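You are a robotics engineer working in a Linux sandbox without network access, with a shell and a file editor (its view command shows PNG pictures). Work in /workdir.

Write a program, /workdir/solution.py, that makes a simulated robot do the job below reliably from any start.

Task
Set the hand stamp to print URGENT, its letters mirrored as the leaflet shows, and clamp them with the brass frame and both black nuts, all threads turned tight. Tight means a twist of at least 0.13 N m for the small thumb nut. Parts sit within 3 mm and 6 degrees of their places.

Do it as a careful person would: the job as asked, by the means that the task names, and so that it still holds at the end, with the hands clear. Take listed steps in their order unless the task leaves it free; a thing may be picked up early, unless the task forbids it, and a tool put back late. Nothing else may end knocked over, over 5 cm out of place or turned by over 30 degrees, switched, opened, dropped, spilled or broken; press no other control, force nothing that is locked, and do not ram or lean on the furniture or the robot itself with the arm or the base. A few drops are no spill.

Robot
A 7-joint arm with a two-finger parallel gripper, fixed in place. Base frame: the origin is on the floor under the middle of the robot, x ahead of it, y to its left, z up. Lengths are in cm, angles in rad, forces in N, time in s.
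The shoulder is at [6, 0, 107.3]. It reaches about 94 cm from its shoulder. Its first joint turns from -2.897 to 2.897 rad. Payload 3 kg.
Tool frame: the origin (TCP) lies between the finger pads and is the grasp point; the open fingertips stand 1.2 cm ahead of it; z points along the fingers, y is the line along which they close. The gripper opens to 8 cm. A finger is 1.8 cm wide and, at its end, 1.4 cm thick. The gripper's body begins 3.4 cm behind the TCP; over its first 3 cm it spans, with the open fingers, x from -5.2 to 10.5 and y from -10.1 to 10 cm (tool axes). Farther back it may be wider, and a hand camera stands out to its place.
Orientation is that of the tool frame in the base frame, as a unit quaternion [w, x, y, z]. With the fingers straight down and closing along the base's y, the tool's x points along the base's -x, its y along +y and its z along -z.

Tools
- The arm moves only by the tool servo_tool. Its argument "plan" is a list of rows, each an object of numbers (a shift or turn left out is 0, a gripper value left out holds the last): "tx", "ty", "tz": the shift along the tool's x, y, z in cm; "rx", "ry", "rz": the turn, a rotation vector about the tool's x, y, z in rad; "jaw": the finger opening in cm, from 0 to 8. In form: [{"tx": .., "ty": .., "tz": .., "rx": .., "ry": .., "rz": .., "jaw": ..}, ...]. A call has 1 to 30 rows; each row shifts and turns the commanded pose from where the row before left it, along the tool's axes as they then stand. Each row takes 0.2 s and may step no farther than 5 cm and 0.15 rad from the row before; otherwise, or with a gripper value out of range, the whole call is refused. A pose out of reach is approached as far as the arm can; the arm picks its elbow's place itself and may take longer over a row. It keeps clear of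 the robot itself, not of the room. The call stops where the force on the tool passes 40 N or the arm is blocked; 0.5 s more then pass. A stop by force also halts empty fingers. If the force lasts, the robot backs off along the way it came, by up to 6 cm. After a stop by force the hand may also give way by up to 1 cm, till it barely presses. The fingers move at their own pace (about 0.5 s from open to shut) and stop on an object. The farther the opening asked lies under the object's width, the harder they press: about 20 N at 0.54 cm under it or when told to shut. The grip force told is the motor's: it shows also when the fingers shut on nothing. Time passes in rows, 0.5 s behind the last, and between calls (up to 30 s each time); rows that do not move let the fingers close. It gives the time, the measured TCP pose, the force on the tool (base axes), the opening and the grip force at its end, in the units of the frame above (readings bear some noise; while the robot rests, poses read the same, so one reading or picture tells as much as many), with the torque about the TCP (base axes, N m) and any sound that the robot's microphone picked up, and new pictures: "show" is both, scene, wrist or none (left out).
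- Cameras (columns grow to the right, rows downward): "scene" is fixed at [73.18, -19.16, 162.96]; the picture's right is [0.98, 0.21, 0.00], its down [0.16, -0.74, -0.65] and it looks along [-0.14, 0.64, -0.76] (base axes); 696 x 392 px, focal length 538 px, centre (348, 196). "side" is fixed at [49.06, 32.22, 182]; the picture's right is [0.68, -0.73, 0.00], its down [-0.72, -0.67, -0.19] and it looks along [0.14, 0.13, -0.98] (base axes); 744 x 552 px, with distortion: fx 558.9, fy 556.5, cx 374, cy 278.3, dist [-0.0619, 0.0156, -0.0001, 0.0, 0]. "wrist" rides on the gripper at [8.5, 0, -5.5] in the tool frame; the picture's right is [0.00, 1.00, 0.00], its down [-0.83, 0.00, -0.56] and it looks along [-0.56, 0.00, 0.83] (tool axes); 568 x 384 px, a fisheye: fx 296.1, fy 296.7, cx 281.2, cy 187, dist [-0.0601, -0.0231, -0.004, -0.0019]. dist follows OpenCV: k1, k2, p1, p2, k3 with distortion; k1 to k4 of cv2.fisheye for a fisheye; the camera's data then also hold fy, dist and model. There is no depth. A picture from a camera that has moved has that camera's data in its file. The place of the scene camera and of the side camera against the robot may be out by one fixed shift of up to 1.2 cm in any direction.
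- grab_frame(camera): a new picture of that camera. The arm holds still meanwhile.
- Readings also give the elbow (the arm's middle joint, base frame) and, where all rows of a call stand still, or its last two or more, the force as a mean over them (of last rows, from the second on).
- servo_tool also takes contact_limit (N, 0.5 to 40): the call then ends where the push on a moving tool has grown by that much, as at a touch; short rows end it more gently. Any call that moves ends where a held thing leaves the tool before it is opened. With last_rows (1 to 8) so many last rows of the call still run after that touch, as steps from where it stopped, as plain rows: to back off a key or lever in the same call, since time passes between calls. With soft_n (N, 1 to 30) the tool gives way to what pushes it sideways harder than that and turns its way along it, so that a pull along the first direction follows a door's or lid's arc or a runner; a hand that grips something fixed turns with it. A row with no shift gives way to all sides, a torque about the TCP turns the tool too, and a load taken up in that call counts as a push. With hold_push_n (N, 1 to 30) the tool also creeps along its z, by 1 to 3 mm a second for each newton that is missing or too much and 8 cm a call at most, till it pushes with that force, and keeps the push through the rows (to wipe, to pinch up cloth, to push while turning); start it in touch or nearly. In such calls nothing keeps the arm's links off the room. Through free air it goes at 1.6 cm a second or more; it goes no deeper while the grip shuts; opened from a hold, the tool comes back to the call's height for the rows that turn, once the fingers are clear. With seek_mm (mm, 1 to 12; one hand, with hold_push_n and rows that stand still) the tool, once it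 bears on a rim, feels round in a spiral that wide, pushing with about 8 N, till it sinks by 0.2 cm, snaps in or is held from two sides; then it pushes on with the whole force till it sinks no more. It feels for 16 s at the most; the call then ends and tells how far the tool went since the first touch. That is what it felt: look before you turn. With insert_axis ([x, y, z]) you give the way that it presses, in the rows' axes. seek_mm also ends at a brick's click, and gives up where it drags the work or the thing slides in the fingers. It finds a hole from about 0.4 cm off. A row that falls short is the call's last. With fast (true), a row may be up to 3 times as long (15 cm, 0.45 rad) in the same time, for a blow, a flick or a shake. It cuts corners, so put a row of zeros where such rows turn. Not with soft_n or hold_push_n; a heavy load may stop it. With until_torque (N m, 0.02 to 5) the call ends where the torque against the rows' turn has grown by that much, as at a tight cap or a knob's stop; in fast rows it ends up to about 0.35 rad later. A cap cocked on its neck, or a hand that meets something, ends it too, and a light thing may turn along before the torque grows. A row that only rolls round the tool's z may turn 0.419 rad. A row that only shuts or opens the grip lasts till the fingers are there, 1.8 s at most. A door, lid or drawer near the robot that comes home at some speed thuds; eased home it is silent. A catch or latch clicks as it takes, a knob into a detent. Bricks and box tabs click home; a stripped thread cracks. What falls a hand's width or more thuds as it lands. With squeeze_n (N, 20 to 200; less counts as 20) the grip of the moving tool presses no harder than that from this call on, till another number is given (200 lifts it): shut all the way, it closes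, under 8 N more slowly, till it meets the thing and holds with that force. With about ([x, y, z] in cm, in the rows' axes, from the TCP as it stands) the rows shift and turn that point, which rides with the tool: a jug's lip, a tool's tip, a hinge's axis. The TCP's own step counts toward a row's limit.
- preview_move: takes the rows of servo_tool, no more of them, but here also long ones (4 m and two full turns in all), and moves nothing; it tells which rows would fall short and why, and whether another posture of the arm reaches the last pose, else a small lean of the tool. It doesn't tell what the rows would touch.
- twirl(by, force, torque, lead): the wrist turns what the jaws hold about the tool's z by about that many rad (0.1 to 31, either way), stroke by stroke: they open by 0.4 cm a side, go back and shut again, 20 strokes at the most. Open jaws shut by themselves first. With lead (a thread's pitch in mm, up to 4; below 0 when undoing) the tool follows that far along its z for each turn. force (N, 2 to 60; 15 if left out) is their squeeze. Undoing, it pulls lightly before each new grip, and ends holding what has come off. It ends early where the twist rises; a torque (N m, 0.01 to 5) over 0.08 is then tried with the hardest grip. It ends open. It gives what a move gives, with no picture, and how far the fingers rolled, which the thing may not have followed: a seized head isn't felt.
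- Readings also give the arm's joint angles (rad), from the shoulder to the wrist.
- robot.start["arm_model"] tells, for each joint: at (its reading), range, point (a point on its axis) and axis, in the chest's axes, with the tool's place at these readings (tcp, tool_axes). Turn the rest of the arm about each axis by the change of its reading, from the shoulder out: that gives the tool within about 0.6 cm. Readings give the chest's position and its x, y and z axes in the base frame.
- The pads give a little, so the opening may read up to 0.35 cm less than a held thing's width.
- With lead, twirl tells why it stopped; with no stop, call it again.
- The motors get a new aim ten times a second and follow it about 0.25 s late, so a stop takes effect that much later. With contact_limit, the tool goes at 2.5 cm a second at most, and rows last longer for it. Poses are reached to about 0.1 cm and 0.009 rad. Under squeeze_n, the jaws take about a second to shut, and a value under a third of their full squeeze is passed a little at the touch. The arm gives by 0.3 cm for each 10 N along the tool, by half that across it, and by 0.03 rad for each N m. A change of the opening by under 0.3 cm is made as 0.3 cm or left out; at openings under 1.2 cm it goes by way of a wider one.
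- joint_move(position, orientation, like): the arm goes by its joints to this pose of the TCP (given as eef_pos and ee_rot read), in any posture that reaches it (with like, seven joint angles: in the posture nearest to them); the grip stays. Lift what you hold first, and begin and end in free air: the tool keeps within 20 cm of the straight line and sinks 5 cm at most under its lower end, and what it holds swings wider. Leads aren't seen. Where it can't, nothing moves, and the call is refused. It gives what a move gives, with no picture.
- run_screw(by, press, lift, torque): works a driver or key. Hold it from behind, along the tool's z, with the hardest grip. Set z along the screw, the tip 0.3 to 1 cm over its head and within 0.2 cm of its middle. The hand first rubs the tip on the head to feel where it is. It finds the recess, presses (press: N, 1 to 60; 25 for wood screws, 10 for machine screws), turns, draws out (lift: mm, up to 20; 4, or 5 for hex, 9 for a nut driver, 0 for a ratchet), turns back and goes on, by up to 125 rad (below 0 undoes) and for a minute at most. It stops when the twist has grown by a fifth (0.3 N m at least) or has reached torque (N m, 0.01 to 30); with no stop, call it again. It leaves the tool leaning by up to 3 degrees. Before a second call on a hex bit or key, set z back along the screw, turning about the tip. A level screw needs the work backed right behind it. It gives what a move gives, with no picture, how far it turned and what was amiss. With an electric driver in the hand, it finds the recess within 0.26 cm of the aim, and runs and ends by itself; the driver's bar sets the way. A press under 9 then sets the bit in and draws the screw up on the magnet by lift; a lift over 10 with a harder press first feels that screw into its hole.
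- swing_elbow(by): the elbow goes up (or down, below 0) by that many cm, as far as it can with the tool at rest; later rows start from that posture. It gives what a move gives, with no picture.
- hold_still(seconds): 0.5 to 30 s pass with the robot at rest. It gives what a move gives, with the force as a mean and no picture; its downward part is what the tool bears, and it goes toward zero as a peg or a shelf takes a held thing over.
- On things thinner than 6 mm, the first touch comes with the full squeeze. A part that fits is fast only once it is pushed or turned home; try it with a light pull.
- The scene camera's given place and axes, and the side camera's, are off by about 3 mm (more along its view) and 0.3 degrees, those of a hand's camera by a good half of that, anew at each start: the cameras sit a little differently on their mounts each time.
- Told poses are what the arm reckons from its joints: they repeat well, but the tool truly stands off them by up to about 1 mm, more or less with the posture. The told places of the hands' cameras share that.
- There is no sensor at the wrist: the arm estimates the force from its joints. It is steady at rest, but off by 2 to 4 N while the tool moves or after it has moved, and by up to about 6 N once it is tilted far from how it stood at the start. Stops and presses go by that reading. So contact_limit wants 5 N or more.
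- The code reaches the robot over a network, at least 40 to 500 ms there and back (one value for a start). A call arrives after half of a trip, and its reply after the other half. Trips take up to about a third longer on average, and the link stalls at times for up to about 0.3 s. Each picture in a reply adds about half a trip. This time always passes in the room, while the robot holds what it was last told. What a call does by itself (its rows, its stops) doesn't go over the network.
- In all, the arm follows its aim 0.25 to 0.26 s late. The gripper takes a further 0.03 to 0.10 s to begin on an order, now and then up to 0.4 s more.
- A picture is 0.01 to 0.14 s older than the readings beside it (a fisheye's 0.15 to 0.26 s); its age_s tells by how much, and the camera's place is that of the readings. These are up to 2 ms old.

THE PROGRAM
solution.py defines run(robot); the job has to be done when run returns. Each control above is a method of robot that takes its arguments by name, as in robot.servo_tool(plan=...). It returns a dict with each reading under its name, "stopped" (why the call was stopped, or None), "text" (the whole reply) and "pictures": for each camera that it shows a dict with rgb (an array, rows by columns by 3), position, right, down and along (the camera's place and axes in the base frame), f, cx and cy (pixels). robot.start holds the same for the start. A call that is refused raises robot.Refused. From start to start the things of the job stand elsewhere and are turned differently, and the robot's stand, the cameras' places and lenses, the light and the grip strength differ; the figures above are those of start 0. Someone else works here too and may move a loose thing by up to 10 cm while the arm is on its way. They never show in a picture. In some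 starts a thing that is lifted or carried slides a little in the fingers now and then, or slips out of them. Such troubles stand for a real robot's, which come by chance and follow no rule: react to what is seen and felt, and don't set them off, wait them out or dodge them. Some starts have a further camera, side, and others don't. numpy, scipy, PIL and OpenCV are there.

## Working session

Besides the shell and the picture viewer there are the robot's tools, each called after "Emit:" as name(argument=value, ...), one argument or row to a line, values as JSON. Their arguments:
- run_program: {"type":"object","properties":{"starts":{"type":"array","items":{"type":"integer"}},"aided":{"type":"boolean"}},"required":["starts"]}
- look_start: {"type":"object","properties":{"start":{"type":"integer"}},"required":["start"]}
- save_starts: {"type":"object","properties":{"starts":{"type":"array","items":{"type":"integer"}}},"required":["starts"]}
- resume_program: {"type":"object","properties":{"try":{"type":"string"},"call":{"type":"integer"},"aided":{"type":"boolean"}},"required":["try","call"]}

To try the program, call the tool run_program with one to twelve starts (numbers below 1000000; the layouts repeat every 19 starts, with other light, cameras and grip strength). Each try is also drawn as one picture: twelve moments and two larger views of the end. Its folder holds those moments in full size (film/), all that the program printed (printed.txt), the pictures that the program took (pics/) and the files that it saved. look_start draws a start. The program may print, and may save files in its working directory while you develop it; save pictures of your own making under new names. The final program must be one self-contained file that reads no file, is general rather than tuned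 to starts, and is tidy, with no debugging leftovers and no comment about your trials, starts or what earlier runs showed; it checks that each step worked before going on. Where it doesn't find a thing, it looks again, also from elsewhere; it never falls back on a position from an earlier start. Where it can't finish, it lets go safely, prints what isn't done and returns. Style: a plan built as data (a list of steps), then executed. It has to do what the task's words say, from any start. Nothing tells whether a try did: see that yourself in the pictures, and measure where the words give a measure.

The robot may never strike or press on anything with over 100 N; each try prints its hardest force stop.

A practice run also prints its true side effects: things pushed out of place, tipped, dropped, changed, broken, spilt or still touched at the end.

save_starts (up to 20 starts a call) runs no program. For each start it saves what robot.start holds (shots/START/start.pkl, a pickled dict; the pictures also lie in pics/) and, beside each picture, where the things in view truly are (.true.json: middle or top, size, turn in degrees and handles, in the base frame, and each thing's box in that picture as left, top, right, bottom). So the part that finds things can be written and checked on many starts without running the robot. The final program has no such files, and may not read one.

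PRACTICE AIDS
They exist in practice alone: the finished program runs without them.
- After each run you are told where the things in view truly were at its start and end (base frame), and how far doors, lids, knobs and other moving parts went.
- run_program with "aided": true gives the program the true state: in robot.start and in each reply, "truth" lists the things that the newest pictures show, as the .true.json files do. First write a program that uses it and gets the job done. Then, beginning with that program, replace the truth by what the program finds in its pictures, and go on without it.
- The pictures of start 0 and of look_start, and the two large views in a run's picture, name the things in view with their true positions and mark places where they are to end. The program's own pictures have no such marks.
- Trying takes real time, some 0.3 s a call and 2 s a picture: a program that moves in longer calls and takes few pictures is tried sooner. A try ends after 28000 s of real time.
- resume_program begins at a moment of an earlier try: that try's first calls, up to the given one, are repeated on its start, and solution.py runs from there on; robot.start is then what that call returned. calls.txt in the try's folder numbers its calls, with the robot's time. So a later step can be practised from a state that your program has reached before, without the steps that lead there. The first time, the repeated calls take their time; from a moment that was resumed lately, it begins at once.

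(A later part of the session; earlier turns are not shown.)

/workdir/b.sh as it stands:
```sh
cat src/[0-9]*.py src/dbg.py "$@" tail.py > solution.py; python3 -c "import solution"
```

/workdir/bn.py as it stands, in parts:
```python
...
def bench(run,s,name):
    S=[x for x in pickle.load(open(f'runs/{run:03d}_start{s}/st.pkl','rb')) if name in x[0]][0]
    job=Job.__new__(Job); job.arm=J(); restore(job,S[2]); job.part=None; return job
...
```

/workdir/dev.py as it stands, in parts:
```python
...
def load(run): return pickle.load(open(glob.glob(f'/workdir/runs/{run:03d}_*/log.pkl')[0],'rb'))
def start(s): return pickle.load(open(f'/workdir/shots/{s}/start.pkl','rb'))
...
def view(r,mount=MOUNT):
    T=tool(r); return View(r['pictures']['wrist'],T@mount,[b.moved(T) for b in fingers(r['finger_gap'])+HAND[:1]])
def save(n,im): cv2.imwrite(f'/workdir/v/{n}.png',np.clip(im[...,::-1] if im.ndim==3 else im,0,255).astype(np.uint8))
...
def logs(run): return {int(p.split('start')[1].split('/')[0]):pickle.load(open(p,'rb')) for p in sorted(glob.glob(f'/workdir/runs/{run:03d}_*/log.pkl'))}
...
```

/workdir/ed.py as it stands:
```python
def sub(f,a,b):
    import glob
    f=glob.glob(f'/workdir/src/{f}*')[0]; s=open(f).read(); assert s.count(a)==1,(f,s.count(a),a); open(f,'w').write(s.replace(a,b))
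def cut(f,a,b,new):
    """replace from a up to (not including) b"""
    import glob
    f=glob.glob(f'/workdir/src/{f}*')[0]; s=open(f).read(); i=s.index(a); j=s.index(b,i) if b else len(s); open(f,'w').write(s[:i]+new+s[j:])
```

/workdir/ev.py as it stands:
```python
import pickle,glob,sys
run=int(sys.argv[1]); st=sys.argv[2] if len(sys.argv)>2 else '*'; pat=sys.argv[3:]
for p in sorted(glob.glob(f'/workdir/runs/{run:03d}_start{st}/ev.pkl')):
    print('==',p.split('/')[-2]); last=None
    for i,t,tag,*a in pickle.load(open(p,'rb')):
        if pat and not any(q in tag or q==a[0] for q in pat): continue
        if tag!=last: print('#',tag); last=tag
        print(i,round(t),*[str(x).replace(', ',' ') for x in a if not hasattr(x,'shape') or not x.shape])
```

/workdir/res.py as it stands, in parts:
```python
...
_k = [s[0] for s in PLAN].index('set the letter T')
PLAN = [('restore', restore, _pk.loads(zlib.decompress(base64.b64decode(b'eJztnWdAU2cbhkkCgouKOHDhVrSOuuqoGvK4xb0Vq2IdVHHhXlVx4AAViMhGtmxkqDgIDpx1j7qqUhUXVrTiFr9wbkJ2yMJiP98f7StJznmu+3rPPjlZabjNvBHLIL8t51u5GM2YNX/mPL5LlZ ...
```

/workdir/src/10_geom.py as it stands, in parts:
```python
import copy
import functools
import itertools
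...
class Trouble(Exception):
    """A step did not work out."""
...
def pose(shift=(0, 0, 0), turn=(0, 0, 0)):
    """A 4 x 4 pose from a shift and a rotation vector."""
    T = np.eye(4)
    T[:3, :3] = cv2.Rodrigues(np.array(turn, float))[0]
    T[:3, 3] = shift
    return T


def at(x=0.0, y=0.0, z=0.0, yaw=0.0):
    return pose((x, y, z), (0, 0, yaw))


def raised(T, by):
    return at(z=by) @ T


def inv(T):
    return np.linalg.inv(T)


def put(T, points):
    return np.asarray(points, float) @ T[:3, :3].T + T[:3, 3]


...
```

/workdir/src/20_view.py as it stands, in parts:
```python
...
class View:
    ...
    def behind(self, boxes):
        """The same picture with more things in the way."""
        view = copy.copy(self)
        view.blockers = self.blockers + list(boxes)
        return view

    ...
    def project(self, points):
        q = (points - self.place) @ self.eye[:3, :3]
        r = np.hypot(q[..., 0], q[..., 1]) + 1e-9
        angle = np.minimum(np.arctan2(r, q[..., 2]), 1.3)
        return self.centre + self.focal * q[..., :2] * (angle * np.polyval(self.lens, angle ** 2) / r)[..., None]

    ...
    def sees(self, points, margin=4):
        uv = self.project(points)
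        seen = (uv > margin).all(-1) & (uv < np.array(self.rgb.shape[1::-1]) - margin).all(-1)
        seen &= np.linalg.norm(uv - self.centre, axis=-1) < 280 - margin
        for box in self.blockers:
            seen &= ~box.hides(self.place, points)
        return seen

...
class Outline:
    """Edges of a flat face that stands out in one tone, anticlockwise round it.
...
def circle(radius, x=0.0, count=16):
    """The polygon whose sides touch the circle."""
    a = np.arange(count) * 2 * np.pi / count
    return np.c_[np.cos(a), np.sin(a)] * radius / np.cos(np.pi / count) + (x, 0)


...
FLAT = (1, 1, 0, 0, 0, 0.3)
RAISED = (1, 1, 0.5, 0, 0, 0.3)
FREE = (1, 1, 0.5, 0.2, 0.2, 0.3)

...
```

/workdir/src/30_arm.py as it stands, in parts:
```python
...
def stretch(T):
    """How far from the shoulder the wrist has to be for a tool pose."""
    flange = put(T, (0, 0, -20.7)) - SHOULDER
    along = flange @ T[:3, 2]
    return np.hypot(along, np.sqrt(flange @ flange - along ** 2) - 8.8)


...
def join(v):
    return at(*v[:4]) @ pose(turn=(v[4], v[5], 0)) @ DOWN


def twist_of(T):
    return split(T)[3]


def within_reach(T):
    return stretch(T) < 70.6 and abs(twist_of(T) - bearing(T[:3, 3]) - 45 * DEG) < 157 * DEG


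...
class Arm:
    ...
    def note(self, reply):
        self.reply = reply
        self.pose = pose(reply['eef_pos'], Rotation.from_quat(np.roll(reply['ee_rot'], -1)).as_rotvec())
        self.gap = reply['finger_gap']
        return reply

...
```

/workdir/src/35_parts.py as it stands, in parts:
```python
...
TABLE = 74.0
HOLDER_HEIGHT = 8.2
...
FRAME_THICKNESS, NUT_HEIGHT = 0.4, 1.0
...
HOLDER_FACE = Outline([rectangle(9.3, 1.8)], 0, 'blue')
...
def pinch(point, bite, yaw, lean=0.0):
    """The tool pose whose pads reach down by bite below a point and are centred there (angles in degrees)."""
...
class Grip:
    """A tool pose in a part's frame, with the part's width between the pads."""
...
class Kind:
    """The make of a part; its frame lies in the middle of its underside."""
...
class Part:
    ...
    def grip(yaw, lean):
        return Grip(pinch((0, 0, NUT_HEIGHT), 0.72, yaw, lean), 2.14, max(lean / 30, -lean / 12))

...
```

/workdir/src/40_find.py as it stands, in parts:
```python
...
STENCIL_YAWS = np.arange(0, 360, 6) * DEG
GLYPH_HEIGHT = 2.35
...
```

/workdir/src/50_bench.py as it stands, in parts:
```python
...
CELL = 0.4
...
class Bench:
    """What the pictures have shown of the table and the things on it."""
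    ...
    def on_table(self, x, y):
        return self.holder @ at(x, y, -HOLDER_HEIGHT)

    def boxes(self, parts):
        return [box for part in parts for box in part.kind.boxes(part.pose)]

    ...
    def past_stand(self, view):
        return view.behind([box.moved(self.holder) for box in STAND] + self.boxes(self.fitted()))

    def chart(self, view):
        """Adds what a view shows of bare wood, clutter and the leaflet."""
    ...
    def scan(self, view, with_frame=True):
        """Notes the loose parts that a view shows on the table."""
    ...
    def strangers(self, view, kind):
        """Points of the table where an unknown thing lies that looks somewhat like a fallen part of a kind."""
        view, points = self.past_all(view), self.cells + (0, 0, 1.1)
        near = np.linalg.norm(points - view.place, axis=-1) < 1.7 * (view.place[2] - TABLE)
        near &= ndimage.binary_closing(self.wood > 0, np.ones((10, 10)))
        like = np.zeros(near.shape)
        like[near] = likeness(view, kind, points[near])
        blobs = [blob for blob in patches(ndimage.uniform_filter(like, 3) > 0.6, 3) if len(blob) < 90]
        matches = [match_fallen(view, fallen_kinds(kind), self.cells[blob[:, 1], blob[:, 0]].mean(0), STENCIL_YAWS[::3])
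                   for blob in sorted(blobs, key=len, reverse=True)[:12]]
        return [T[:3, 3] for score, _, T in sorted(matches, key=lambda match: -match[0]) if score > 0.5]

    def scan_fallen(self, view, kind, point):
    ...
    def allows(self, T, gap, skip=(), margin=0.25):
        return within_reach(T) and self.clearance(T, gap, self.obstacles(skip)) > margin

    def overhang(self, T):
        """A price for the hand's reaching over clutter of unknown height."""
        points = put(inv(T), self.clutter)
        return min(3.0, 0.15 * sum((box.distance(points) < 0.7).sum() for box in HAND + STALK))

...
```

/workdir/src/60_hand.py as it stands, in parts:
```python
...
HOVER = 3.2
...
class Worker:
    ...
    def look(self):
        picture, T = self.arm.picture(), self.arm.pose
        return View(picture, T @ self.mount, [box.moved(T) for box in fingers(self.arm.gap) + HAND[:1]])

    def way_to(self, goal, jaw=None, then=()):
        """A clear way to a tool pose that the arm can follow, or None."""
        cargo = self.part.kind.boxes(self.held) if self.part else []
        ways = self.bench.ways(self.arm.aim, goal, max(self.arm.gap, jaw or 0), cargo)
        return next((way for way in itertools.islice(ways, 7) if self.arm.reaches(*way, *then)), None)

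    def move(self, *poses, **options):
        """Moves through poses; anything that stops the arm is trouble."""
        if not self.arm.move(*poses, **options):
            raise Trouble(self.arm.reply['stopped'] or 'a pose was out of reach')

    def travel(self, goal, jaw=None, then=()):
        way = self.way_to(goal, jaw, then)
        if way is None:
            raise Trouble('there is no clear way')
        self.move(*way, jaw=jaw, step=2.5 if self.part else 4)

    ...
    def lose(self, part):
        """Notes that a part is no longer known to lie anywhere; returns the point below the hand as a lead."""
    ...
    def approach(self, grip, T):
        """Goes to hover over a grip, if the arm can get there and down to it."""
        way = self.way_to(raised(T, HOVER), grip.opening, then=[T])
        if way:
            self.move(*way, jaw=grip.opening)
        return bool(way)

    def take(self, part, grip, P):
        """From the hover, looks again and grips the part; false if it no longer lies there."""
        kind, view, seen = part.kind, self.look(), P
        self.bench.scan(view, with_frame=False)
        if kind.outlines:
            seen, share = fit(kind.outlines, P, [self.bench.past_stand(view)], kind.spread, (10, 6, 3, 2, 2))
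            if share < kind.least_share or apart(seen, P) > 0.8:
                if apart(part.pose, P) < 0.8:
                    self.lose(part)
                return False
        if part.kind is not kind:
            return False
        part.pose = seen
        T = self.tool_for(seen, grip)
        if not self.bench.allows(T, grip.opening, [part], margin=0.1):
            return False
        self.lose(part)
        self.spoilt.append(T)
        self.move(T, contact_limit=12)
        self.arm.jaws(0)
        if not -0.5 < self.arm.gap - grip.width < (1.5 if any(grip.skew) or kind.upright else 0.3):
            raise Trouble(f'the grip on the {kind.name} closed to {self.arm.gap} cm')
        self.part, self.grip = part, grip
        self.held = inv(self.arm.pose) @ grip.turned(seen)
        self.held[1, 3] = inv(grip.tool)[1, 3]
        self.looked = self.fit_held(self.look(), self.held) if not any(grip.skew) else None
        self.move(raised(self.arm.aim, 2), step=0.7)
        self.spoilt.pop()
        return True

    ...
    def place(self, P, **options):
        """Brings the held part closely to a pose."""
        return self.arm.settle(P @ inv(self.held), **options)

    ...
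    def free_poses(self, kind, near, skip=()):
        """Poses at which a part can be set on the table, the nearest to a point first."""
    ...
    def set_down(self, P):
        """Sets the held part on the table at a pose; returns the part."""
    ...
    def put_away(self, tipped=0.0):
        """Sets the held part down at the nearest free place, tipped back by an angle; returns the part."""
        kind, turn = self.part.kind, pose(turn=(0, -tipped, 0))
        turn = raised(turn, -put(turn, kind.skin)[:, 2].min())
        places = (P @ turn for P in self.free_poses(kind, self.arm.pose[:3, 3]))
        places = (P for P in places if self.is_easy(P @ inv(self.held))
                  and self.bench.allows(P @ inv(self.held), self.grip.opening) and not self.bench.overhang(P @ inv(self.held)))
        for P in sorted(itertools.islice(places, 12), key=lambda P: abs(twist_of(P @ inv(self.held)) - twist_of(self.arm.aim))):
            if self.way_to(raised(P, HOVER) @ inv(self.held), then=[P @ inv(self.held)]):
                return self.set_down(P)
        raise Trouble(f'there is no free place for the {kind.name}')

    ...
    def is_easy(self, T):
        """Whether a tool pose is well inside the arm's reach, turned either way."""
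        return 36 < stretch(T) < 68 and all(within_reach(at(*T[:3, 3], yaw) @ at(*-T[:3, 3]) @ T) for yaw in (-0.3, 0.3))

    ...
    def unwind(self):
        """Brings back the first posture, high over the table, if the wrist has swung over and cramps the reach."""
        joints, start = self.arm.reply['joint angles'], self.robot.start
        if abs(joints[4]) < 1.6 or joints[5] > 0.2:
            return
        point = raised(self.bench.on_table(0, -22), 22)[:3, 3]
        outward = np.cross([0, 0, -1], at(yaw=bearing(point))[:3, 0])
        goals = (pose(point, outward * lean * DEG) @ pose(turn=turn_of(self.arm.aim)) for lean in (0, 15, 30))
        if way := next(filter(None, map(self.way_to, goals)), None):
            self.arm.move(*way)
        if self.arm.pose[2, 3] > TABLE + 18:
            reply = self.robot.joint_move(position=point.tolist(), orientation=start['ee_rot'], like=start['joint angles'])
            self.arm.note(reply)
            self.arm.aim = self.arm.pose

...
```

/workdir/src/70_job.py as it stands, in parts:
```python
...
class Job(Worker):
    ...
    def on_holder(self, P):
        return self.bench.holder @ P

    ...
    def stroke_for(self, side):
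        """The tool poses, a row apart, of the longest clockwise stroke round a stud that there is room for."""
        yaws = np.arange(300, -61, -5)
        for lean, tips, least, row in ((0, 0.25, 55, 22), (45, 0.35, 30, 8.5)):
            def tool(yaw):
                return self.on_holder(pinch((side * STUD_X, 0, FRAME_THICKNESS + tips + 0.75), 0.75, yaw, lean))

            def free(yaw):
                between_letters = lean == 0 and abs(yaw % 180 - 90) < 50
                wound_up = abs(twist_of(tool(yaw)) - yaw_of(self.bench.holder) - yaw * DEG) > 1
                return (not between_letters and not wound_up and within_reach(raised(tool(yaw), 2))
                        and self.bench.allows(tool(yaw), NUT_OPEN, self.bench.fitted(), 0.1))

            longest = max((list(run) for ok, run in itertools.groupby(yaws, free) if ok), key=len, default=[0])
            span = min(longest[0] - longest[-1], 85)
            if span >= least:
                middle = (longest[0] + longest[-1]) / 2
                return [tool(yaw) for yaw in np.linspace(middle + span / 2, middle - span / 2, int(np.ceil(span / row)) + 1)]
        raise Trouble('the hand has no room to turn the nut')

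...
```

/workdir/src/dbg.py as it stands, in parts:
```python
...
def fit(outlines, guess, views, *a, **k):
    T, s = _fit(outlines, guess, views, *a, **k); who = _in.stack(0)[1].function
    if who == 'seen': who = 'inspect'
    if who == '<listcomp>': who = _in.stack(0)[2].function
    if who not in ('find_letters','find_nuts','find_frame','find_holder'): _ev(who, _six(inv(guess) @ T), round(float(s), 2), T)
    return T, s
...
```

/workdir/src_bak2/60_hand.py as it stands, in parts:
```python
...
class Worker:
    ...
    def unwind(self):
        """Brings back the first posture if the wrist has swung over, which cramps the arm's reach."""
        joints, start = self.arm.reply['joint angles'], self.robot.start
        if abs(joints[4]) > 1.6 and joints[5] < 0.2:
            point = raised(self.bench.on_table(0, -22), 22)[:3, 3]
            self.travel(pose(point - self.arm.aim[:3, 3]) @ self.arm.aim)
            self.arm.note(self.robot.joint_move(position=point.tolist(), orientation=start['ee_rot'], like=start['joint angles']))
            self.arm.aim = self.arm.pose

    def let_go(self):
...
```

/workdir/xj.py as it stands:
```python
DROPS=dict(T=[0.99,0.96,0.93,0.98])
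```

```bash
cd /workdir && cp -r src src_bak4 && cat > /tmp/e1.py <<'EOF'
from ed import *
sub('50', """        return [T[:3, 3] for score, _, T in sorted(matches, key=lambda match: -match[0]) if score > 0.5]
""", """        points = [T[:3, 3] for score, _, T in sorted(matches, key=lambda match: -match[0]) if score > 0.5]
        return [point for point in points if not self.in_clutter(point)]

    def in_clutter(self, point):
        \"\"\"Whether more of the table is covered about a point than a small part would cover.\"\"\"
        return (np.linalg.norm((self.clutter - point)[:, :2], axis=1) < 4).sum() > 24
""")
sub('60', """        if way:
            self.move(*way, jaw=grip.opening)
        return bool(way)""", """        if way:
            self.spoilt.append(T)
            self.move(*way, jaw=grip.opening)
        return bool(way)""")
sub('60', """        self.lose(part)
        self.spoilt.append(T)
""", """        self.lose(part)
""")
EOF
python3 - <<'EOF'
import sys; sys.path.insert(0,'/workdir')
exec(open('/tmp/e1.py').read())
EOF
cat dev.py | head -60; cat chk.py
```

```text
import pickle,glob,sys
exec(''.join(open(f).read() for f in sorted(glob.glob('/workdir/src/[0-9]*.py'))))
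np.set_printoptions(precision=3,suppress=True,linewidth=170,sign=' ',floatmode='fixed')
def load(run): return pickle.load(open(glob.glob(f'/workdir/runs/{run:03d}_*/log.pkl')[0],'rb'))
def start(s): return pickle.load(open(f'/workdir/shots/{s}/start.pkl','rb'))
def tool(r): return pose(r['eef_pos'], Rotation.from_quat(np.roll(r['ee_rot'], -1)).as_rotvec())
def view(r,mount=MOUNT):
    T=tool(r); return View(r['pictures']['wrist'],T@mount,[b.moved(T) for b in fingers(r['finger_gap'])+HAND[:1]])
def save(n,im): cv2.imwrite(f'/workdir/v/{n}.png',np.clip(im[...,::-1] if im.ndim==3 else im,0,255).astype(np.uint8))
def ortho(v,T,hx,hy,st):
    uv=v.project(grid(T,hx,hy,st))[::-1].astype(np.float32); return cv2.remap(v.rgb,uv[...,0],uv[...,1],cv2.INTER_CUBIC)
def six(T): return np.r_[T[:3,3],turn_of(T)/DEG]
def tile(ims,cols):
    ims=list(ims)
    while len(ims)%cols: ims.append(ims[0]*0)
    return np.vstack([np.hstack(ims[i:i+cols]) for i in range(0,len(ims),cols)])
def logs(run): return {int(p.split('start')[1].split('/')[0]):pickle.load(open(p,'rb')) for p in sorted(glob.glob(f'/workdir/runs/{run:03d}_*/log.pkl'))}
def truth(L):
    o={}
    for t,r in L:
        for th in r.get('truth',[]):
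            if 'yaw' in th and 'centre' in th: o[th['name']+(str(round(th['centre'][0]))if 'nut' in th['name'] else '')]=at(*th['centre'],th['yaw']*DEG)
    return o
from dev import *
run=int(sys.argv[1])
for s,L in logs(run).items():
    E=pickle.load(open(f'runs/{run:03d}_start{s}/ev.pkl','rb'))
    print(f'== {s} (L{s%19}) t={L[-1][1]["time_s"]:.0f} grip={max(r["grasp_force"] for _,r in L)}')
    for i,t,tag,*a in E:
        if a[0] in('TROUBLE','shift','stop'): print('   ',i,tag,*[str(x)[:70] for x in a[:2]])
    # jumps of things that the hand was not near
    last={}
    for i,(t,r) in enumerate(L):
        for th in r.get('truth',[]):
            if 'centre' not in th or 'nut' in th['name'] or not any(k in th['name'] for k in('letter','frame','holder','leaflet')): continue
            c=np.array(th['centre']); n=th['name']
            if n in last and np.linalg.norm(c-last[n][1])>0.6:
                d=min(np.linalg.norm(np.array(q['eef_pos'])-last[n][1]) for _,q in L[last[n][0]:i+1])
                if d>2.2 and 'brass' not in n or d>9: print('    JUMP',n,last[n][0],i,last[n][1],c,round(d,1))
            last[n]=(i,c)
    for side in('right','left'):
        R=[r for t,r in L if t in (f'tighten the {side} nut',f'run the {side} nut down')]
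        if not R: continue
        T=tool(R[len(R)//2])
        ys=[(th['yaw'],th['centre'][2]) for q in R if q.get('pictures') for th in q.get('truth',[]) if 'nut' in th['name'] and 'centre' in th and np.linalg.norm(np.array(th['centre'][:2])-T[:2,3])<3]
        if ys: print('   ',side,'lean',round(180-tilt_of(T)/DEG),'past',(ys[0][0]-ys[-1][0])%360,'z',ys[-1][1],end=';')
    print('\n    ',[(e[3][0],e[4]) for e in E if e[3] in('twist','UNDO')])
    print('    refit shares',min([e[5] for e in E if e[3]=='refit_holder'],default=None),min([e[5] for e in E if e[3]=='follow_frame'],default=None))
```

```bash
cd /workdir && cat > /tmp/c1.py <<'EOF'
from dev import *
L=logs(54)[60]; ST=pickle.load(open('runs/054_start60/st.pkl','rb')); E=pickle.load(open('runs/054_start60/ev.pkl','rb'))
s=ST[0][2]
b=Bench(s['frame'] @ at(0, 6, HOLDER_HEIGHT)); b.holder=s['holder']
b.wood,b.paper,b.clutter=s['wood']*1.0,s['paper']*1.0,s['clutter']*1.0
p=b.on_table(-35,0.7)[:3,3]
for i in range(10,19):
    r=L[i][1]
    if r.get('pictures',{}).get('wrist'):
        b.chart(view(r,s['mount'])); print(i,(np.linalg.norm((b.clutter-p)[:,:2],axis=1)<4).sum())
        im=r['pictures']['wrist']['rgb'].copy(); uv=view(r,s['mount']).project(p+(0,0,1)); cv2.circle(im,tuple(int(x) for x in uv),12,(0,255,0),1)
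        last=im
        if i<=13: first=im
w=np.dstack([(b.wood>0)*200]*3).astype(np.uint8)[::-1]
save('a',np.hstack([first,last,cv2.resize(w,(551,384))]))
EOF
PYTHONPATH=. python3 /tmp/c1.py
```

```text
Traceback (most recent call last):
  File "/tmp/c1.py", line 1, in <module>
    from dev import *
  File "/workdir/dev.py", line 2, in <module>
    exec(''.join(open(f).read() for f in sorted(glob.glob('/workdir/src/[0-9]*.py'))))
    ~~~~^^^^^^^^^^^^^^^^^^^^^^^^^^^^^^^^^^^^^^^^^^^^^^^^^^^^^^^^^^^^^^^^^^^^^^^^^^^^^^
  File "<string>", line 6, in <module>
ModuleNotFoundError: No module named 'cv2'
```

View /workdir/v/a.png

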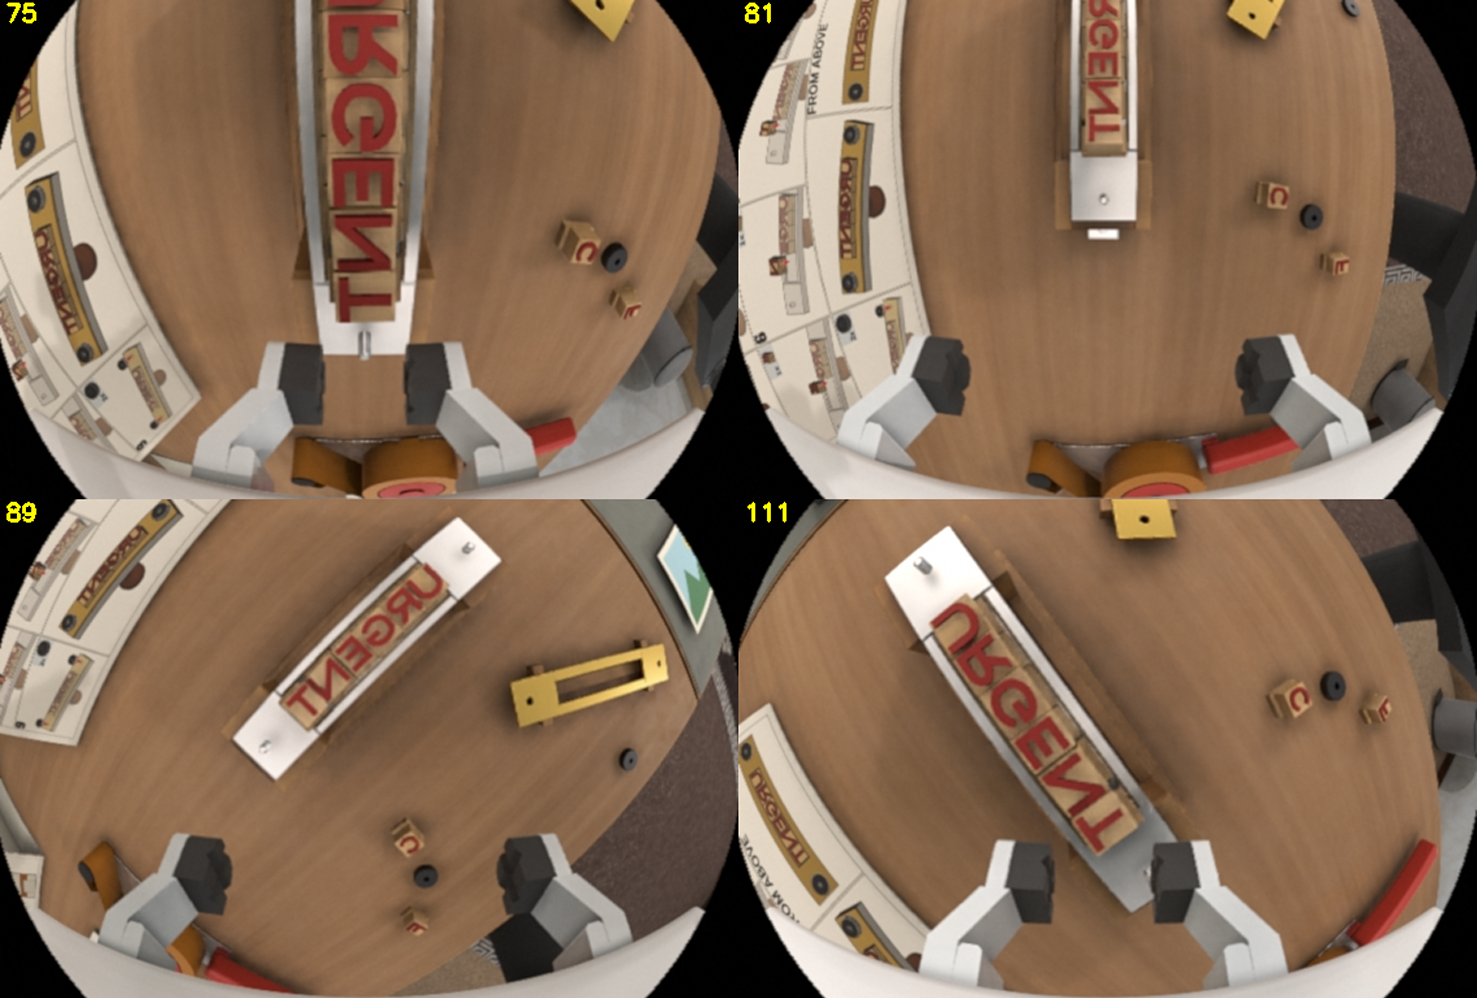

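```bash
cd /workdir && python3 -c "exec(open('/tmp/c1.py').read())"
```

```text
13 15
15 15
17 15
```

View /workdir/v/a.png

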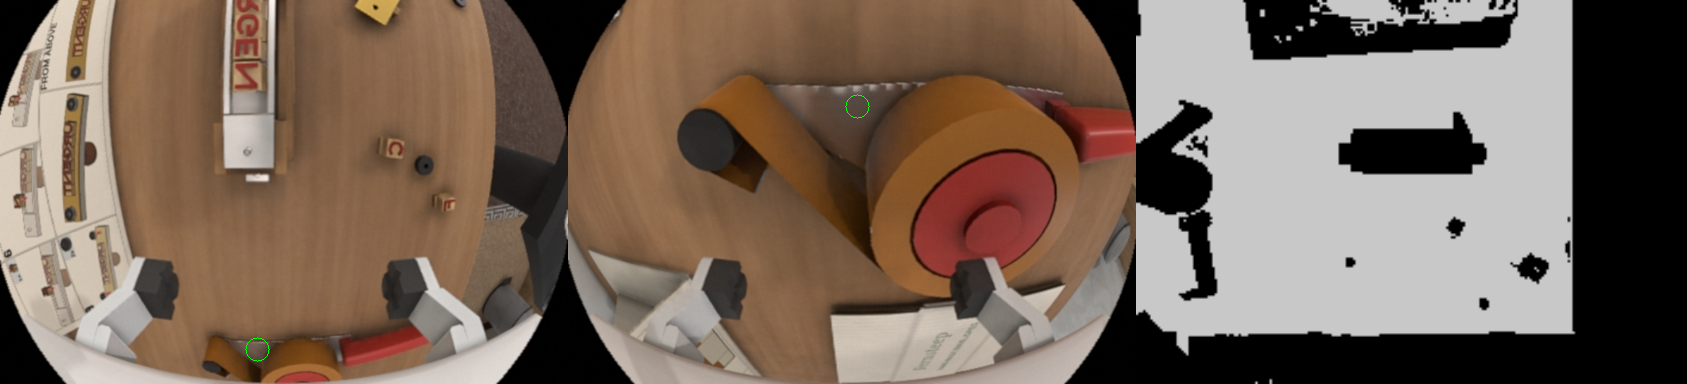

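```bash
cd /workdir && cat > /tmp/e2.py <<'EOF'
from ed import *
sub('50', """        return (np.linalg.norm((self.clutter - point)[:, :2], axis=1) < 4).sum() > 24
""", """        about = np.linalg.norm((self.cells - point)[..., :2], axis=-1) < 4
        beside_stand = abs(put(inv(self.holder), point)[0]) > 15
        return beside_stand and (self.wood[about] == 0).sum() * CELL ** 2 > 12
""")
EOF
python3 -c "exec(open('/tmp/e2.py').read())"; cat >> /tmp/c1.py <<'EOF'
for q in [(-35,0.7),(-30,0),(-28,0),(-20,0),(-17,0),(-20,-27),(-20,-29),(30,-20),(17,-10),(-18,8)]:
    p=b.on_table(*q)[:3,3]; about = np.linalg.norm((b.cells - p)[..., :2], axis=-1) < 4
    print(q,b.in_clutter(p),round((b.wood[about]==0).sum()*CELL**2,1))
EOF
python3 -c "exec(open('/tmp/c1.py').read())"; echo "DROPS=dict(T=[0.975,0.95,0.92,0.985])" > xj.py; sh b.sh res.py xi.py xj.py
```

```text
13 15
15 15
17 15
(-35, 0.7) True 15.8
(-30, 0) False 0.0
(-28, 0) False 0.0
(-20, 0) False 0.0
(-17, 0) False 0.0
(-20, -27) False 4.6
(-20, -29) True 18.9
(30, -20) True 45.8
(17, -10) False 0.0
(-18, 8) False 0.0
```

Emit:
resume_program(
  try="049_start60",
  call=127,
  aided=true,
)

```text
start 60: the program ran to its end; ended at 708 s after 249 calls; force stops 0; side effects: none; picture: runs/055_start60/film.png
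truly, at the start (base frame, cm): letter u block middle [41.9, 26.9, 75.2], turned -97.0 degrees; letter r block middle [48.6, 46.9, 75.2], turned -99.0 degrees; letter g block middle [80.9, 29.7, 75.2], turned 158.0 degrees; letter e block middle [54.9, 33.2, 75.2], turned 152.0 degrees; letter n block middle [51.1, 52.4, 75.2], turned 58.0 degrees; letter t block middle [31.9, 36.2, 75.2], turned 139.0 degrees; brass frame middle [64.2, 19.1, 75.6], turned -74.0 degrees; small thumb nut middle [45.9, 34.1, 74.5], turned 104.0 degrees; small thumb nut middle [56.6, 13.8, 74.5], turned 113.0 degrees; letter f block middle [40.9, 34.8, 75.2], turned -39.0 degrees; letter c block middle [50.3, 36.0, 75.2], turned -49.0 degrees; stamp holder middle [65.8, 39.6, 79.5], turned -45.0 degrees; red tape gun middle [33.6, 59.6, 76.9], turned 55.0 degrees
truly, at the end (base frame, cm): letter u block middle [68.9, 36.5, 82.6], turned -45.0 degrees; letter r block middle [67.7, 37.7, 82.6], turned -45.0 degrees; letter g block middle [66.4, 38.9, 82.6], turned -45.0 degrees; letter e block middle [65.2, 40.2, 82.6], turned -45.0 degrees; letter n block middle [63.9, 41.4, 82.6], turned 134.0 degrees; letter t block middle [62.6, 42.8, 82.6], turned -46.0 degrees; brass frame middle [64.2, 19.1, 75.6], turned -74.0 degrees; small thumb nut middle [45.9, 34.1, 74.5], turned 104.0 degrees; small thumb nut middle [56.6, 13.8, 74.5], turned 113.0 degrees; stamp holder middle [65.8, 39.6, 79.5], turned -45.0 degrees; letter c block middle [50.3, 36.0, 75.2], turned -50.0 degrees; stamp leaflet middle [80.0, 62.7, 87.3], turned -42.0 degrees; letter f block middle [40.9, 34.8, 75.2], turned -39.0 degrees; frame rest middle [64.2, 19.1, 74.7], turned -74.0 degrees; red tape gun middle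 [33.6, 59.6, 76.9], turned 55.0 degrees; sender label middle [88.7, 16.9, 80.5], turned 45.0 degrees
truly, parts that move: white carton right bottom flap turns from 90 (shut) to 0 (open) degrees: -0 at the start, -0 to -0 on the way, -0 at the end; white carton right wall turns from 90 (shut) to 0 (open) degrees: 2 at the start, 2 to 2 on the way, 2 at the end
set the letter T: dropped on purpose
set the letter T: dropped on purpose
set the letter T: dropped on purpose
set the letter T: dropped on purpose
The stamp is set to URGENT and clamped.
t 708.0 calls 195 cpu 28
```

```bash
cd /workdir && python3 ev.py 055 60 | grep -v " match \|find_leaning\|fit_held" | cut -c1-200 | head -60
```

```text
== 055_start60
# set the letter T
1 255 take T grip x-0.1 yaw-180 lean-0 skew0 [-21.51 -26.35 -8.2 -0.0 -0.0 -175.99]
2 256 take [0.04 -0.02 0.0 0.0 0.0 -0.15] 1.0
8 273 DROP 0.975 [-4.93 -2.46 2.43 0.1 0.04 0.16]
9 275 TRUTH [('letter t block' [-5.1 -13.9 -7.1] -60.0 102)]
9 275 TROUBLE dropped on purpose
13 282 search T [-5.1 -2.5 0.0]
17 291 shift T on its back
18 295 take T on its back grip x-0.0 yaw90 lean-0 skew0 [-5.11 -13.96 -8.2 0.0 0.0 75.0]
23 304 set_down [-3.0 -17.0 -8.2 -0.0 0.0 60.0]
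27 311 release [-3.03 -16.97 -8.2 -0.08 -0.23 59.7] [1.1 -0.3 1.7]
30 320 take T on its back grip x0.6 yaw180 lean-25 skew0 [-3.0 -17.0 -8.2 -0.0 0.0 60.0]
35 328 set_down [0.0 -17.0 -6.96 36.47 -63.17 52.08]
39 338 release [0.01 -17.03 -6.9 36.52 -63.46 51.85] [0.2 0.9 0.5]
41 341 search T [-0.9 -18.6 -8.2]
45 356 take T grip x-0.1 yaw0 lean-0 skew0 [-1.22 -18.77 -8.2 0.0 0.0 -27.24]
46 357 take [0.04 -0.03 0.0 0.0 0.0 -1.12] 0.94
51 369 DROP 0.95 [-5.04 -2.45 2.34 -0.13 -0.06 -0.06]
52 370 TRUTH [('letter t block' [-5.2 -14.4 -7.1] -45.0 102)]
52 370 TROUBLE dropped on purpose
56 378 search T [-5.1 -2.4 0.0]
60 387 shift T on its side
61 390 take T on its side grip x0.0 yaw90 lean-0 skew0 [-5.25 -14.55 -8.2 0.0 0.0 -87.0]
66 399 set_down [-3.0 -15.0 -8.2 0.0 0.0 -90.0]
70 406 release [-2.98 -15.01 -8.22 0.12 -0.05 -89.72] [1.2 -0.1 0.1]
73 414 take T on its side grip x0.9 yaw-180 lean-25 skew0 [-3.0 -15.0 -8.2 0.0 0.0 -90.0]
75 421 take T grip x-0.1 yaw0 lean-0 skew0 [-2.93 -18.63 -8.2 0.0 0.0 1.78]
76 422 take [0.0 0.0 0.0 0.0 0.0 -0.0] 0.0
76 422 search T [-3.0 -18.6 -8.2]
82 441 take T on its side grip x0.9 yaw0 lean45 skew0 [-2.96 -15.42 -8.2 0.0 0.0 -87.0]
87 449 set_down [0.0 -17.0 -7.07 -88.17 -23.62 -125.92]
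91 459 release [0.03 -16.97 -6.79 -88.17 -23.27 -126.08] [-0.4 -0.6 4.8]
93 463 search T [1.5 -16.2 -8.2]
96 473 take T grip x-0.1 yaw-180 lean-0 skew0 [1.81 -15.97 -8.2 0.0 0.0 -60.04]
97 474 take [0.03 -0.01 0.0 0.0 0.0 0.1] 1.0
102 487 DROP 0.92 [-4.95 -4.85 2.39 -0.06 -0.35 0.09]
103 488 TRUTH [('letter t block' [-4.8 -15.6 -7.1] -45.0 102)]
103 488 TROUBLE dropped on purpose
107 496 search T [-5.1 -4.9 -8.2]
114 513 take T on its side grip x0.9 yaw-180 lean-25 skew0 [-4.82 -15.71 -8.2 0.0 0.0 -87.0]
116 519 take T grip x-0.1 yaw0 lean-0 skew0 [-4.66 -18.96 -8.2 0.0 0.0 2.0]
117 520 take [0.0 -0.0 0.0 0.0 0.0 0.0] 0.0
117 520 search T [-4.8 -19.0 -8.2]
123 540 take T on its side grip x0.9 yaw0 lean45 skew0 [-4.78 -15.79 -8.2 0.0 0.0 -87.0]
128 548 set_down [-3.0 -17.0 -7.07 88.17 -23.62 125.92]
132 559 release [-2.99 -16.96 -6.82 88.25 -23.97 125.66] [1.8 0.3 7.3]
134 563 search T [-1.6 -17.8 -8.2]
137 573 take T grip x-0.1 yaw-180 lean-0 skew0 [-1.26 -17.92 -8.2 -0.0 -0.0 -119.31]
138 574 take [0.05 -0.02 0.0 0.0 0.0 0.09] 1.0
143 588 DROP 0.985 [-5.03 -2.46 2.45 0.27 0.09 0.02]
144 590 TRUTH [('letter t block' [-4.9 -24.1 -7.1] -45.0 102)]
144 590 TROUBLE dropped on purpose
148 597 search T [-5.1 -2.5 0.0]
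153 612 take T on its side grip x0.9 yaw-180 lean-25 skew0 [-5.04 -24.24 -8.2 0.0 0.0 -87.0]
155 618 take T grip x-0.1 yaw0 lean-0 skew0 [-4.85 -27.51 -8.2 0.0 0.0 -0.73]
156 620 take [-0.0 -0.0 0.0 0.0 0.0 0.0] 0.0
156 620 search T [-5.0 -27.5 -8.2]
162 639 take T on its back grip x0.7 yaw0 lean45 skew0 [-4.96 -24.14 -8.2 -0.0 -0.0 -93.0]
167 648 set_down [-3.0 -21.0 -6.96 -71.68 -41.38 -102.37]
```

```bash
cd /workdir && cat > /tmp/e3.py <<'EOF'
from ed import *
sub('60', """        kind, view, seen = part.kind, self.look(), P
        self.bench.scan(view, with_frame=False)
        if kind.outlines:
            seen, share = fit(kind.outlines, P, [self.bench.past_stand(view)], kind.spread, (10, 6, 3, 2, 2))
""", """        kind, view, seen = part.kind, self.look(), P
        if not kind.upright:
            self.bench.scan(view, with_frame=False)
            seen, share = fit(kind.outlines, P, [self.bench.past_stand(view)], kind.spread, (10, 6, 3, 2, 2))
""")
sub('60', """        if part.kind is not kind:
            return False
""", "")
sub('60', "if abs(joints[4]) < 1.6 or joints[5] > 0.2:", "if not self.bench or abs(joints[4]) < 1.6 or joints[5] > 0.2:")
sub('20', "RAISED = (1, 1, 0.5, 0, 0, 0.3)\n", "")
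EOF
python3 -c "exec(open('/tmp/e3.py').read())"; grep -n "" src/[0-9]*.py | awk -F: '{l=$0; sub(/^[^:]*:[^:]*:/,"",l); if (length(l)>120) print $1":"$2": "length(l)" "l}'; python3 -m pyflakes --version; python3 -m pycodestyle --version; python3 - <<'EOF'
import re,glob,collections
s=''.join(open(f).read() for f in sorted(glob.glob('/workdir/src/[0-9]*.py')))
w=collections.Counter(re.findall(r'[A-Za-z_]\w*',s))
import ast
t=ast.parse(s); names=set()
for n in ast.walk(t):
    if isinstance(n,(ast.FunctionDef,ast.ClassDef)): names.add(n.name)
    if isinstance(n,ast.Name) and isinstance(n.ctx,ast.Store): names.add(n.id)
    if isinstance(n,ast.Attribute) and isinstance(n.ctx,ast.Store): names.add(n.attr)
    if isinstance(n,ast.arg): names.add(n.arg)
print([n for n in names if w[n]<2])
EOF
```

```text
src/35_parts.py:117: 127     for yaw, lean, skew, roll in itertools.product((0, 90, 180, 270), (0, 20, 40, -15), (0, -15, 15, -30, 30, 44), (0, -9, 9)):
src/35_parts.py:148: 121     grips = [Grip(pinch((x, 0, FRAME_THICKNESS), 0.8, yaw), 3.6, abs(x) / 4) for x in (0, -2.5, 2.5) for yaw in (0, 180)]
src/35_parts.py:151: 137     return Kind('frame', shape, [Outline(loops, FRAME_THICKNESS, 'brass')], (0, np.pi), grips, grips, 0.4, (1, 1, 0.3, 0.005, 0.01, 0.1))
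src/40_find.py:105: 121     return scores.max(), kinds[which], pose(point) @ at((col - 5) * 0.1, (row - 5) * 0.1, -GLYPH_HEIGHT, STENCIL_YAWS[k])
src/50_bench.py:51: 121         seen = view.sees(self.cells) & (np.linalg.norm(self.cells - view.place, axis=-1) < 2.2 * (view.place[2] - TABLE))
src/50_bench.py:72: 125             score = allowed * cv2.filter2D(evidence, -1, (2.0 * paper - strip) / strip.sum(), borderType=cv2.BORDER_CONSTANT)
src/60_hand.py:220: 127                   and self.bench.allows(P @ inv(self.held), self.grip.opening) and not self.bench.overhang(P @ inv(self.held)))
src/60_hand.py:221: 128         for P in sorted(itertools.islice(places, 12), key=lambda P: abs(twist_of(P @ inv(self.held)) - twist_of(self.arm.aim))):
src/60_hand.py:249: 121         return 36 < stretch(T) < 68 and all(within_reach(at(*T[:3, 3], yaw) @ at(*-T[:3, 3]) @ T) for yaw in (-0.3, 0.3))
src/60_hand.py:285: 123             reply = self.robot.joint_move(position=point.tolist(), orientation=start['ee_rot'], like=start['joint angles'])
src/70_job.py:52: 134         T, share = fit([HOLDER_FACE], self.bench.holder, [view.behind(self.bench.boxes(self.bench.parts) + carried)], spread, reaches)
src/70_job.py:67: 121         """A list with the pose, in the holder's frame, of a part that was let go at its home; empty if it isn't seen."""
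src/70_job.py:99: 130         self.travel(self.on_holder(P) @ inv(self.held), then=[self.on_holder(raised(home, z)) @ inv(self.held) for z in (2.6, 1)])
src/70_job.py:177: 125                 return [tool(yaw) for yaw in np.linspace(middle + span / 2, middle - span / 2, int(np.ceil(span / row)) + 1)]
[]
python3.13: No module named pyflakes
python3.13: No module named pycodestyle
```

```bash
cd /workdir && cat > /tmp/e4.py <<'EOF'
from ed import *
import glob
sub('35', """    for yaw, lean, skew, roll in itertools.product((0, 90, 180, 270), (0, 20, 40, -15), (0, -15, 15, -30, 30, 44), (0, -9, 9)):
""", """    yaws, leans, skews, rolls = (0, 90, 180, 270), (0, 20, 40, -15), (0, -15, 15, -30, 30, 44), (0, -9, 9)
    for yaw, lean, skew, roll in itertools.product(yaws, leans, skews, rolls):
""")
sub('35', """    grips = [Grip(pinch((x, 0, FRAME_THICKNESS), 0.8, yaw), 3.6, abs(x) / 4) for x in (0, -2.5, 2.5) for yaw in (0, 180)]
""", """    grips = [Grip(pinch((x, 0, FRAME_THICKNESS), 0.8, yaw), 3.6, abs(x) / 4)
             for x in (0, -2.5, 2.5) for yaw in (0, 180)]
""")
sub('35', """    return Kind('frame', shape, [Outline(loops, FRAME_THICKNESS, 'brass')], (0, np.pi), grips, grips, 0.4, (1, 1, 0.3, 0.005, 0.01, 0.1))
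""", """    outline = Outline(loops, FRAME_THICKNESS, 'brass')
    return Kind('frame', shape, [outline], (0, np.pi), grips, grips, 0.4, (1, 1, 0.3, 0.005, 0.01, 0.1))
""")
sub('40', """    return scores.max(), kinds[which], pose(point) @ at((col - 5) * 0.1, (row - 5) * 0.1, -GLYPH_HEIGHT, STENCIL_YAWS[k])
""", """    offset = at((col - 5) * 0.1, (row - 5) * 0.1, -GLYPH_HEIGHT, STENCIL_YAWS[k])
    return scores.max(), kinds[which], pose(point) @ offset
""")
sub('50', """        seen = view.sees(self.cells) & (np.linalg.norm(self.cells - view.place, axis=-1) < 2.2 * (view.place[2] - TABLE))
""", """        seen = np.linalg.norm(self.cells - view.place, axis=-1) < 2.2 * (view.place[2] - TABLE)
        seen &= view.sees(self.cells)
""")
sub('50', """            score = allowed * cv2.filter2D(evidence, -1, (2.0 * paper - strip) / strip.sum(), borderType=cv2.BORDER_CONSTANT)
""", """            kernel = (2.0 * paper - strip) / strip.sum()
            score = allowed * cv2.filter2D(evidence, -1, kernel, borderType=cv2.BORDER_CONSTANT)
""")
cut('60', "        places = (P @ turn for P in self.free_poses(kind, self.arm.pose[:3, 3]))", "        raise Trouble(f'there is no free place", """        tools = (P @ turn @ inv(self.held) for P in self.free_poses(kind, self.arm.pose[:3, 3]))
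        tools = (T for T in tools
                 if self.is_easy(T) and self.bench.allows(T, self.grip.opening) and not self.bench.overhang(T))
        for T in sorted(itertools.islice(tools, 12), key=lambda T: abs(twist_of(T) - twist_of(self.arm.aim))):
            if self.way_to(raised(T, HOVER), then=[T]):
                return self.set_down(T @ self.held)
""")
sub('60', """        return 36 < stretch(T) < 68 and all(within_reach(at(*T[:3, 3], yaw) @ at(*-T[:3, 3]) @ T) for yaw in (-0.3, 0.3))
""", """        turned = (at(*T[:3, 3], yaw) @ at(*-T[:3, 3]) @ T for yaw in (-0.3, 0.3))
        return 36 < stretch(T) < 68 and all(map(within_reach, turned))
""")
sub('60', """            reply = self.robot.joint_move(position=point.tolist(), orientation=start['ee_rot'], like=start['joint angles'])
            self.arm.note(reply)
""", """            self.arm.note(self.robot.joint_move(position=point.tolist(), orientation=start['ee_rot'],
                                                like=start['joint angles']))
""")
sub('70', """        T, share = fit([HOLDER_FACE], self.bench.holder, [view.behind(self.bench.boxes(self.bench.parts) + carried)], spread, reaches)
""", """        view = view.behind(self.bench.boxes(self.bench.parts) + carried)
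        T, share = fit([HOLDER_FACE], self.bench.holder, [view], spread, reaches)
""")
sub('70', '''"""A list with the pose, in the holder's frame, of a part that was let go at its home; empty if it isn't seen."""''',
 '''"""A list with the pose, in the holder's frame, of a part that was let go at its home; empty if unseen."""''')
sub('70', """        self.travel(self.on_holder(P) @ inv(self.held), then=[self.on_holder(raised(home, z)) @ inv(self.held) for z in (2.6, 1)])
""", """        onward = [self.on_holder(raised(home, z)) @ inv(self.held) for z in (2.6, 1)]
        self.travel(self.on_holder(P) @ inv(self.held), then=onward)
""")
sub('70', """                middle = (longest[0] + longest[-1]) / 2
                return [tool(yaw) for yaw in np.linspace(middle + span / 2, middle - span / 2, int(np.ceil(span / row)) + 1)]
""", """                first = (longest[0] + longest[-1] + span) / 2
                return [tool(yaw) for yaw in np.linspace(first, first - span, int(np.ceil(span / row)) + 1)]
""")
sub('10', "import copy\n", '''"""Sets the hand stamp to URGENT and clamps the letters with the brass frame and both thumb nuts.

Everything is found with the hand's camera, by fitting models of the parts to the edges in its pictures.
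The steps are listed in PLAN, at the end of the file. Lengths are in cm, and poses are 4 x 4 matrices.
"""
import copy
''')
sub('90', "PLAN = [", "# ---------------------------------------------------------------- the plan\n\nPLAN = [")
for f in sorted(glob.glob('src/[0-9]*.py')):
    s=open(f).read().strip('\n')+'\n'
    if not f.startswith('src/10'): s='\n\n'+s
    open(f,'w').write(s)
EOF
python3 -c "exec(open('/tmp/e4.py').read())"; cat src/[0-9]*.py | awk 'length>120' ; cat src/[0-9]*.py | cat -s | wc -l; cat src/[0-9]*.py | wc; sed -n '/def put_away/,/def stand_up/p' src/60_hand.py; sh b.sh; python3 - <<'EOF'
import glob,re
s=''.join(open(f).read() for f in sorted(glob.glob('/workdir/src/[0-9]*.py')))
print(len(re.findall(r'\n\n\n\n',s)))
EOF
```

```text
1624
   1702   10111   79080
    def put_away(self, tipped=0.0):
        """Sets the held part down at the nearest free place, tipped back by an angle; returns the part."""
        kind, turn = self.part.kind, pose(turn=(0, -tipped, 0))
        turn = raised(turn, -put(turn, kind.skin)[:, 2].min())
        tools = (P @ turn @ inv(self.held) for P in self.free_poses(kind, self.arm.pose[:3, 3]))
        tools = (T for T in tools
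                 if self.is_easy(T) and self.bench.allows(T, self.grip.opening) and not self.bench.overhang(T))
        for T in sorted(itertools.islice(tools, 12), key=lambda T: abs(twist_of(T) - twist_of(self.arm.aim))):
            if self.way_to(raised(T, HOVER), then=[T]):
                return self.set_down(T @ self.held)
        raise Trouble(f'there is no free place for the {kind.name}')

    def stand_up(self):
0
```

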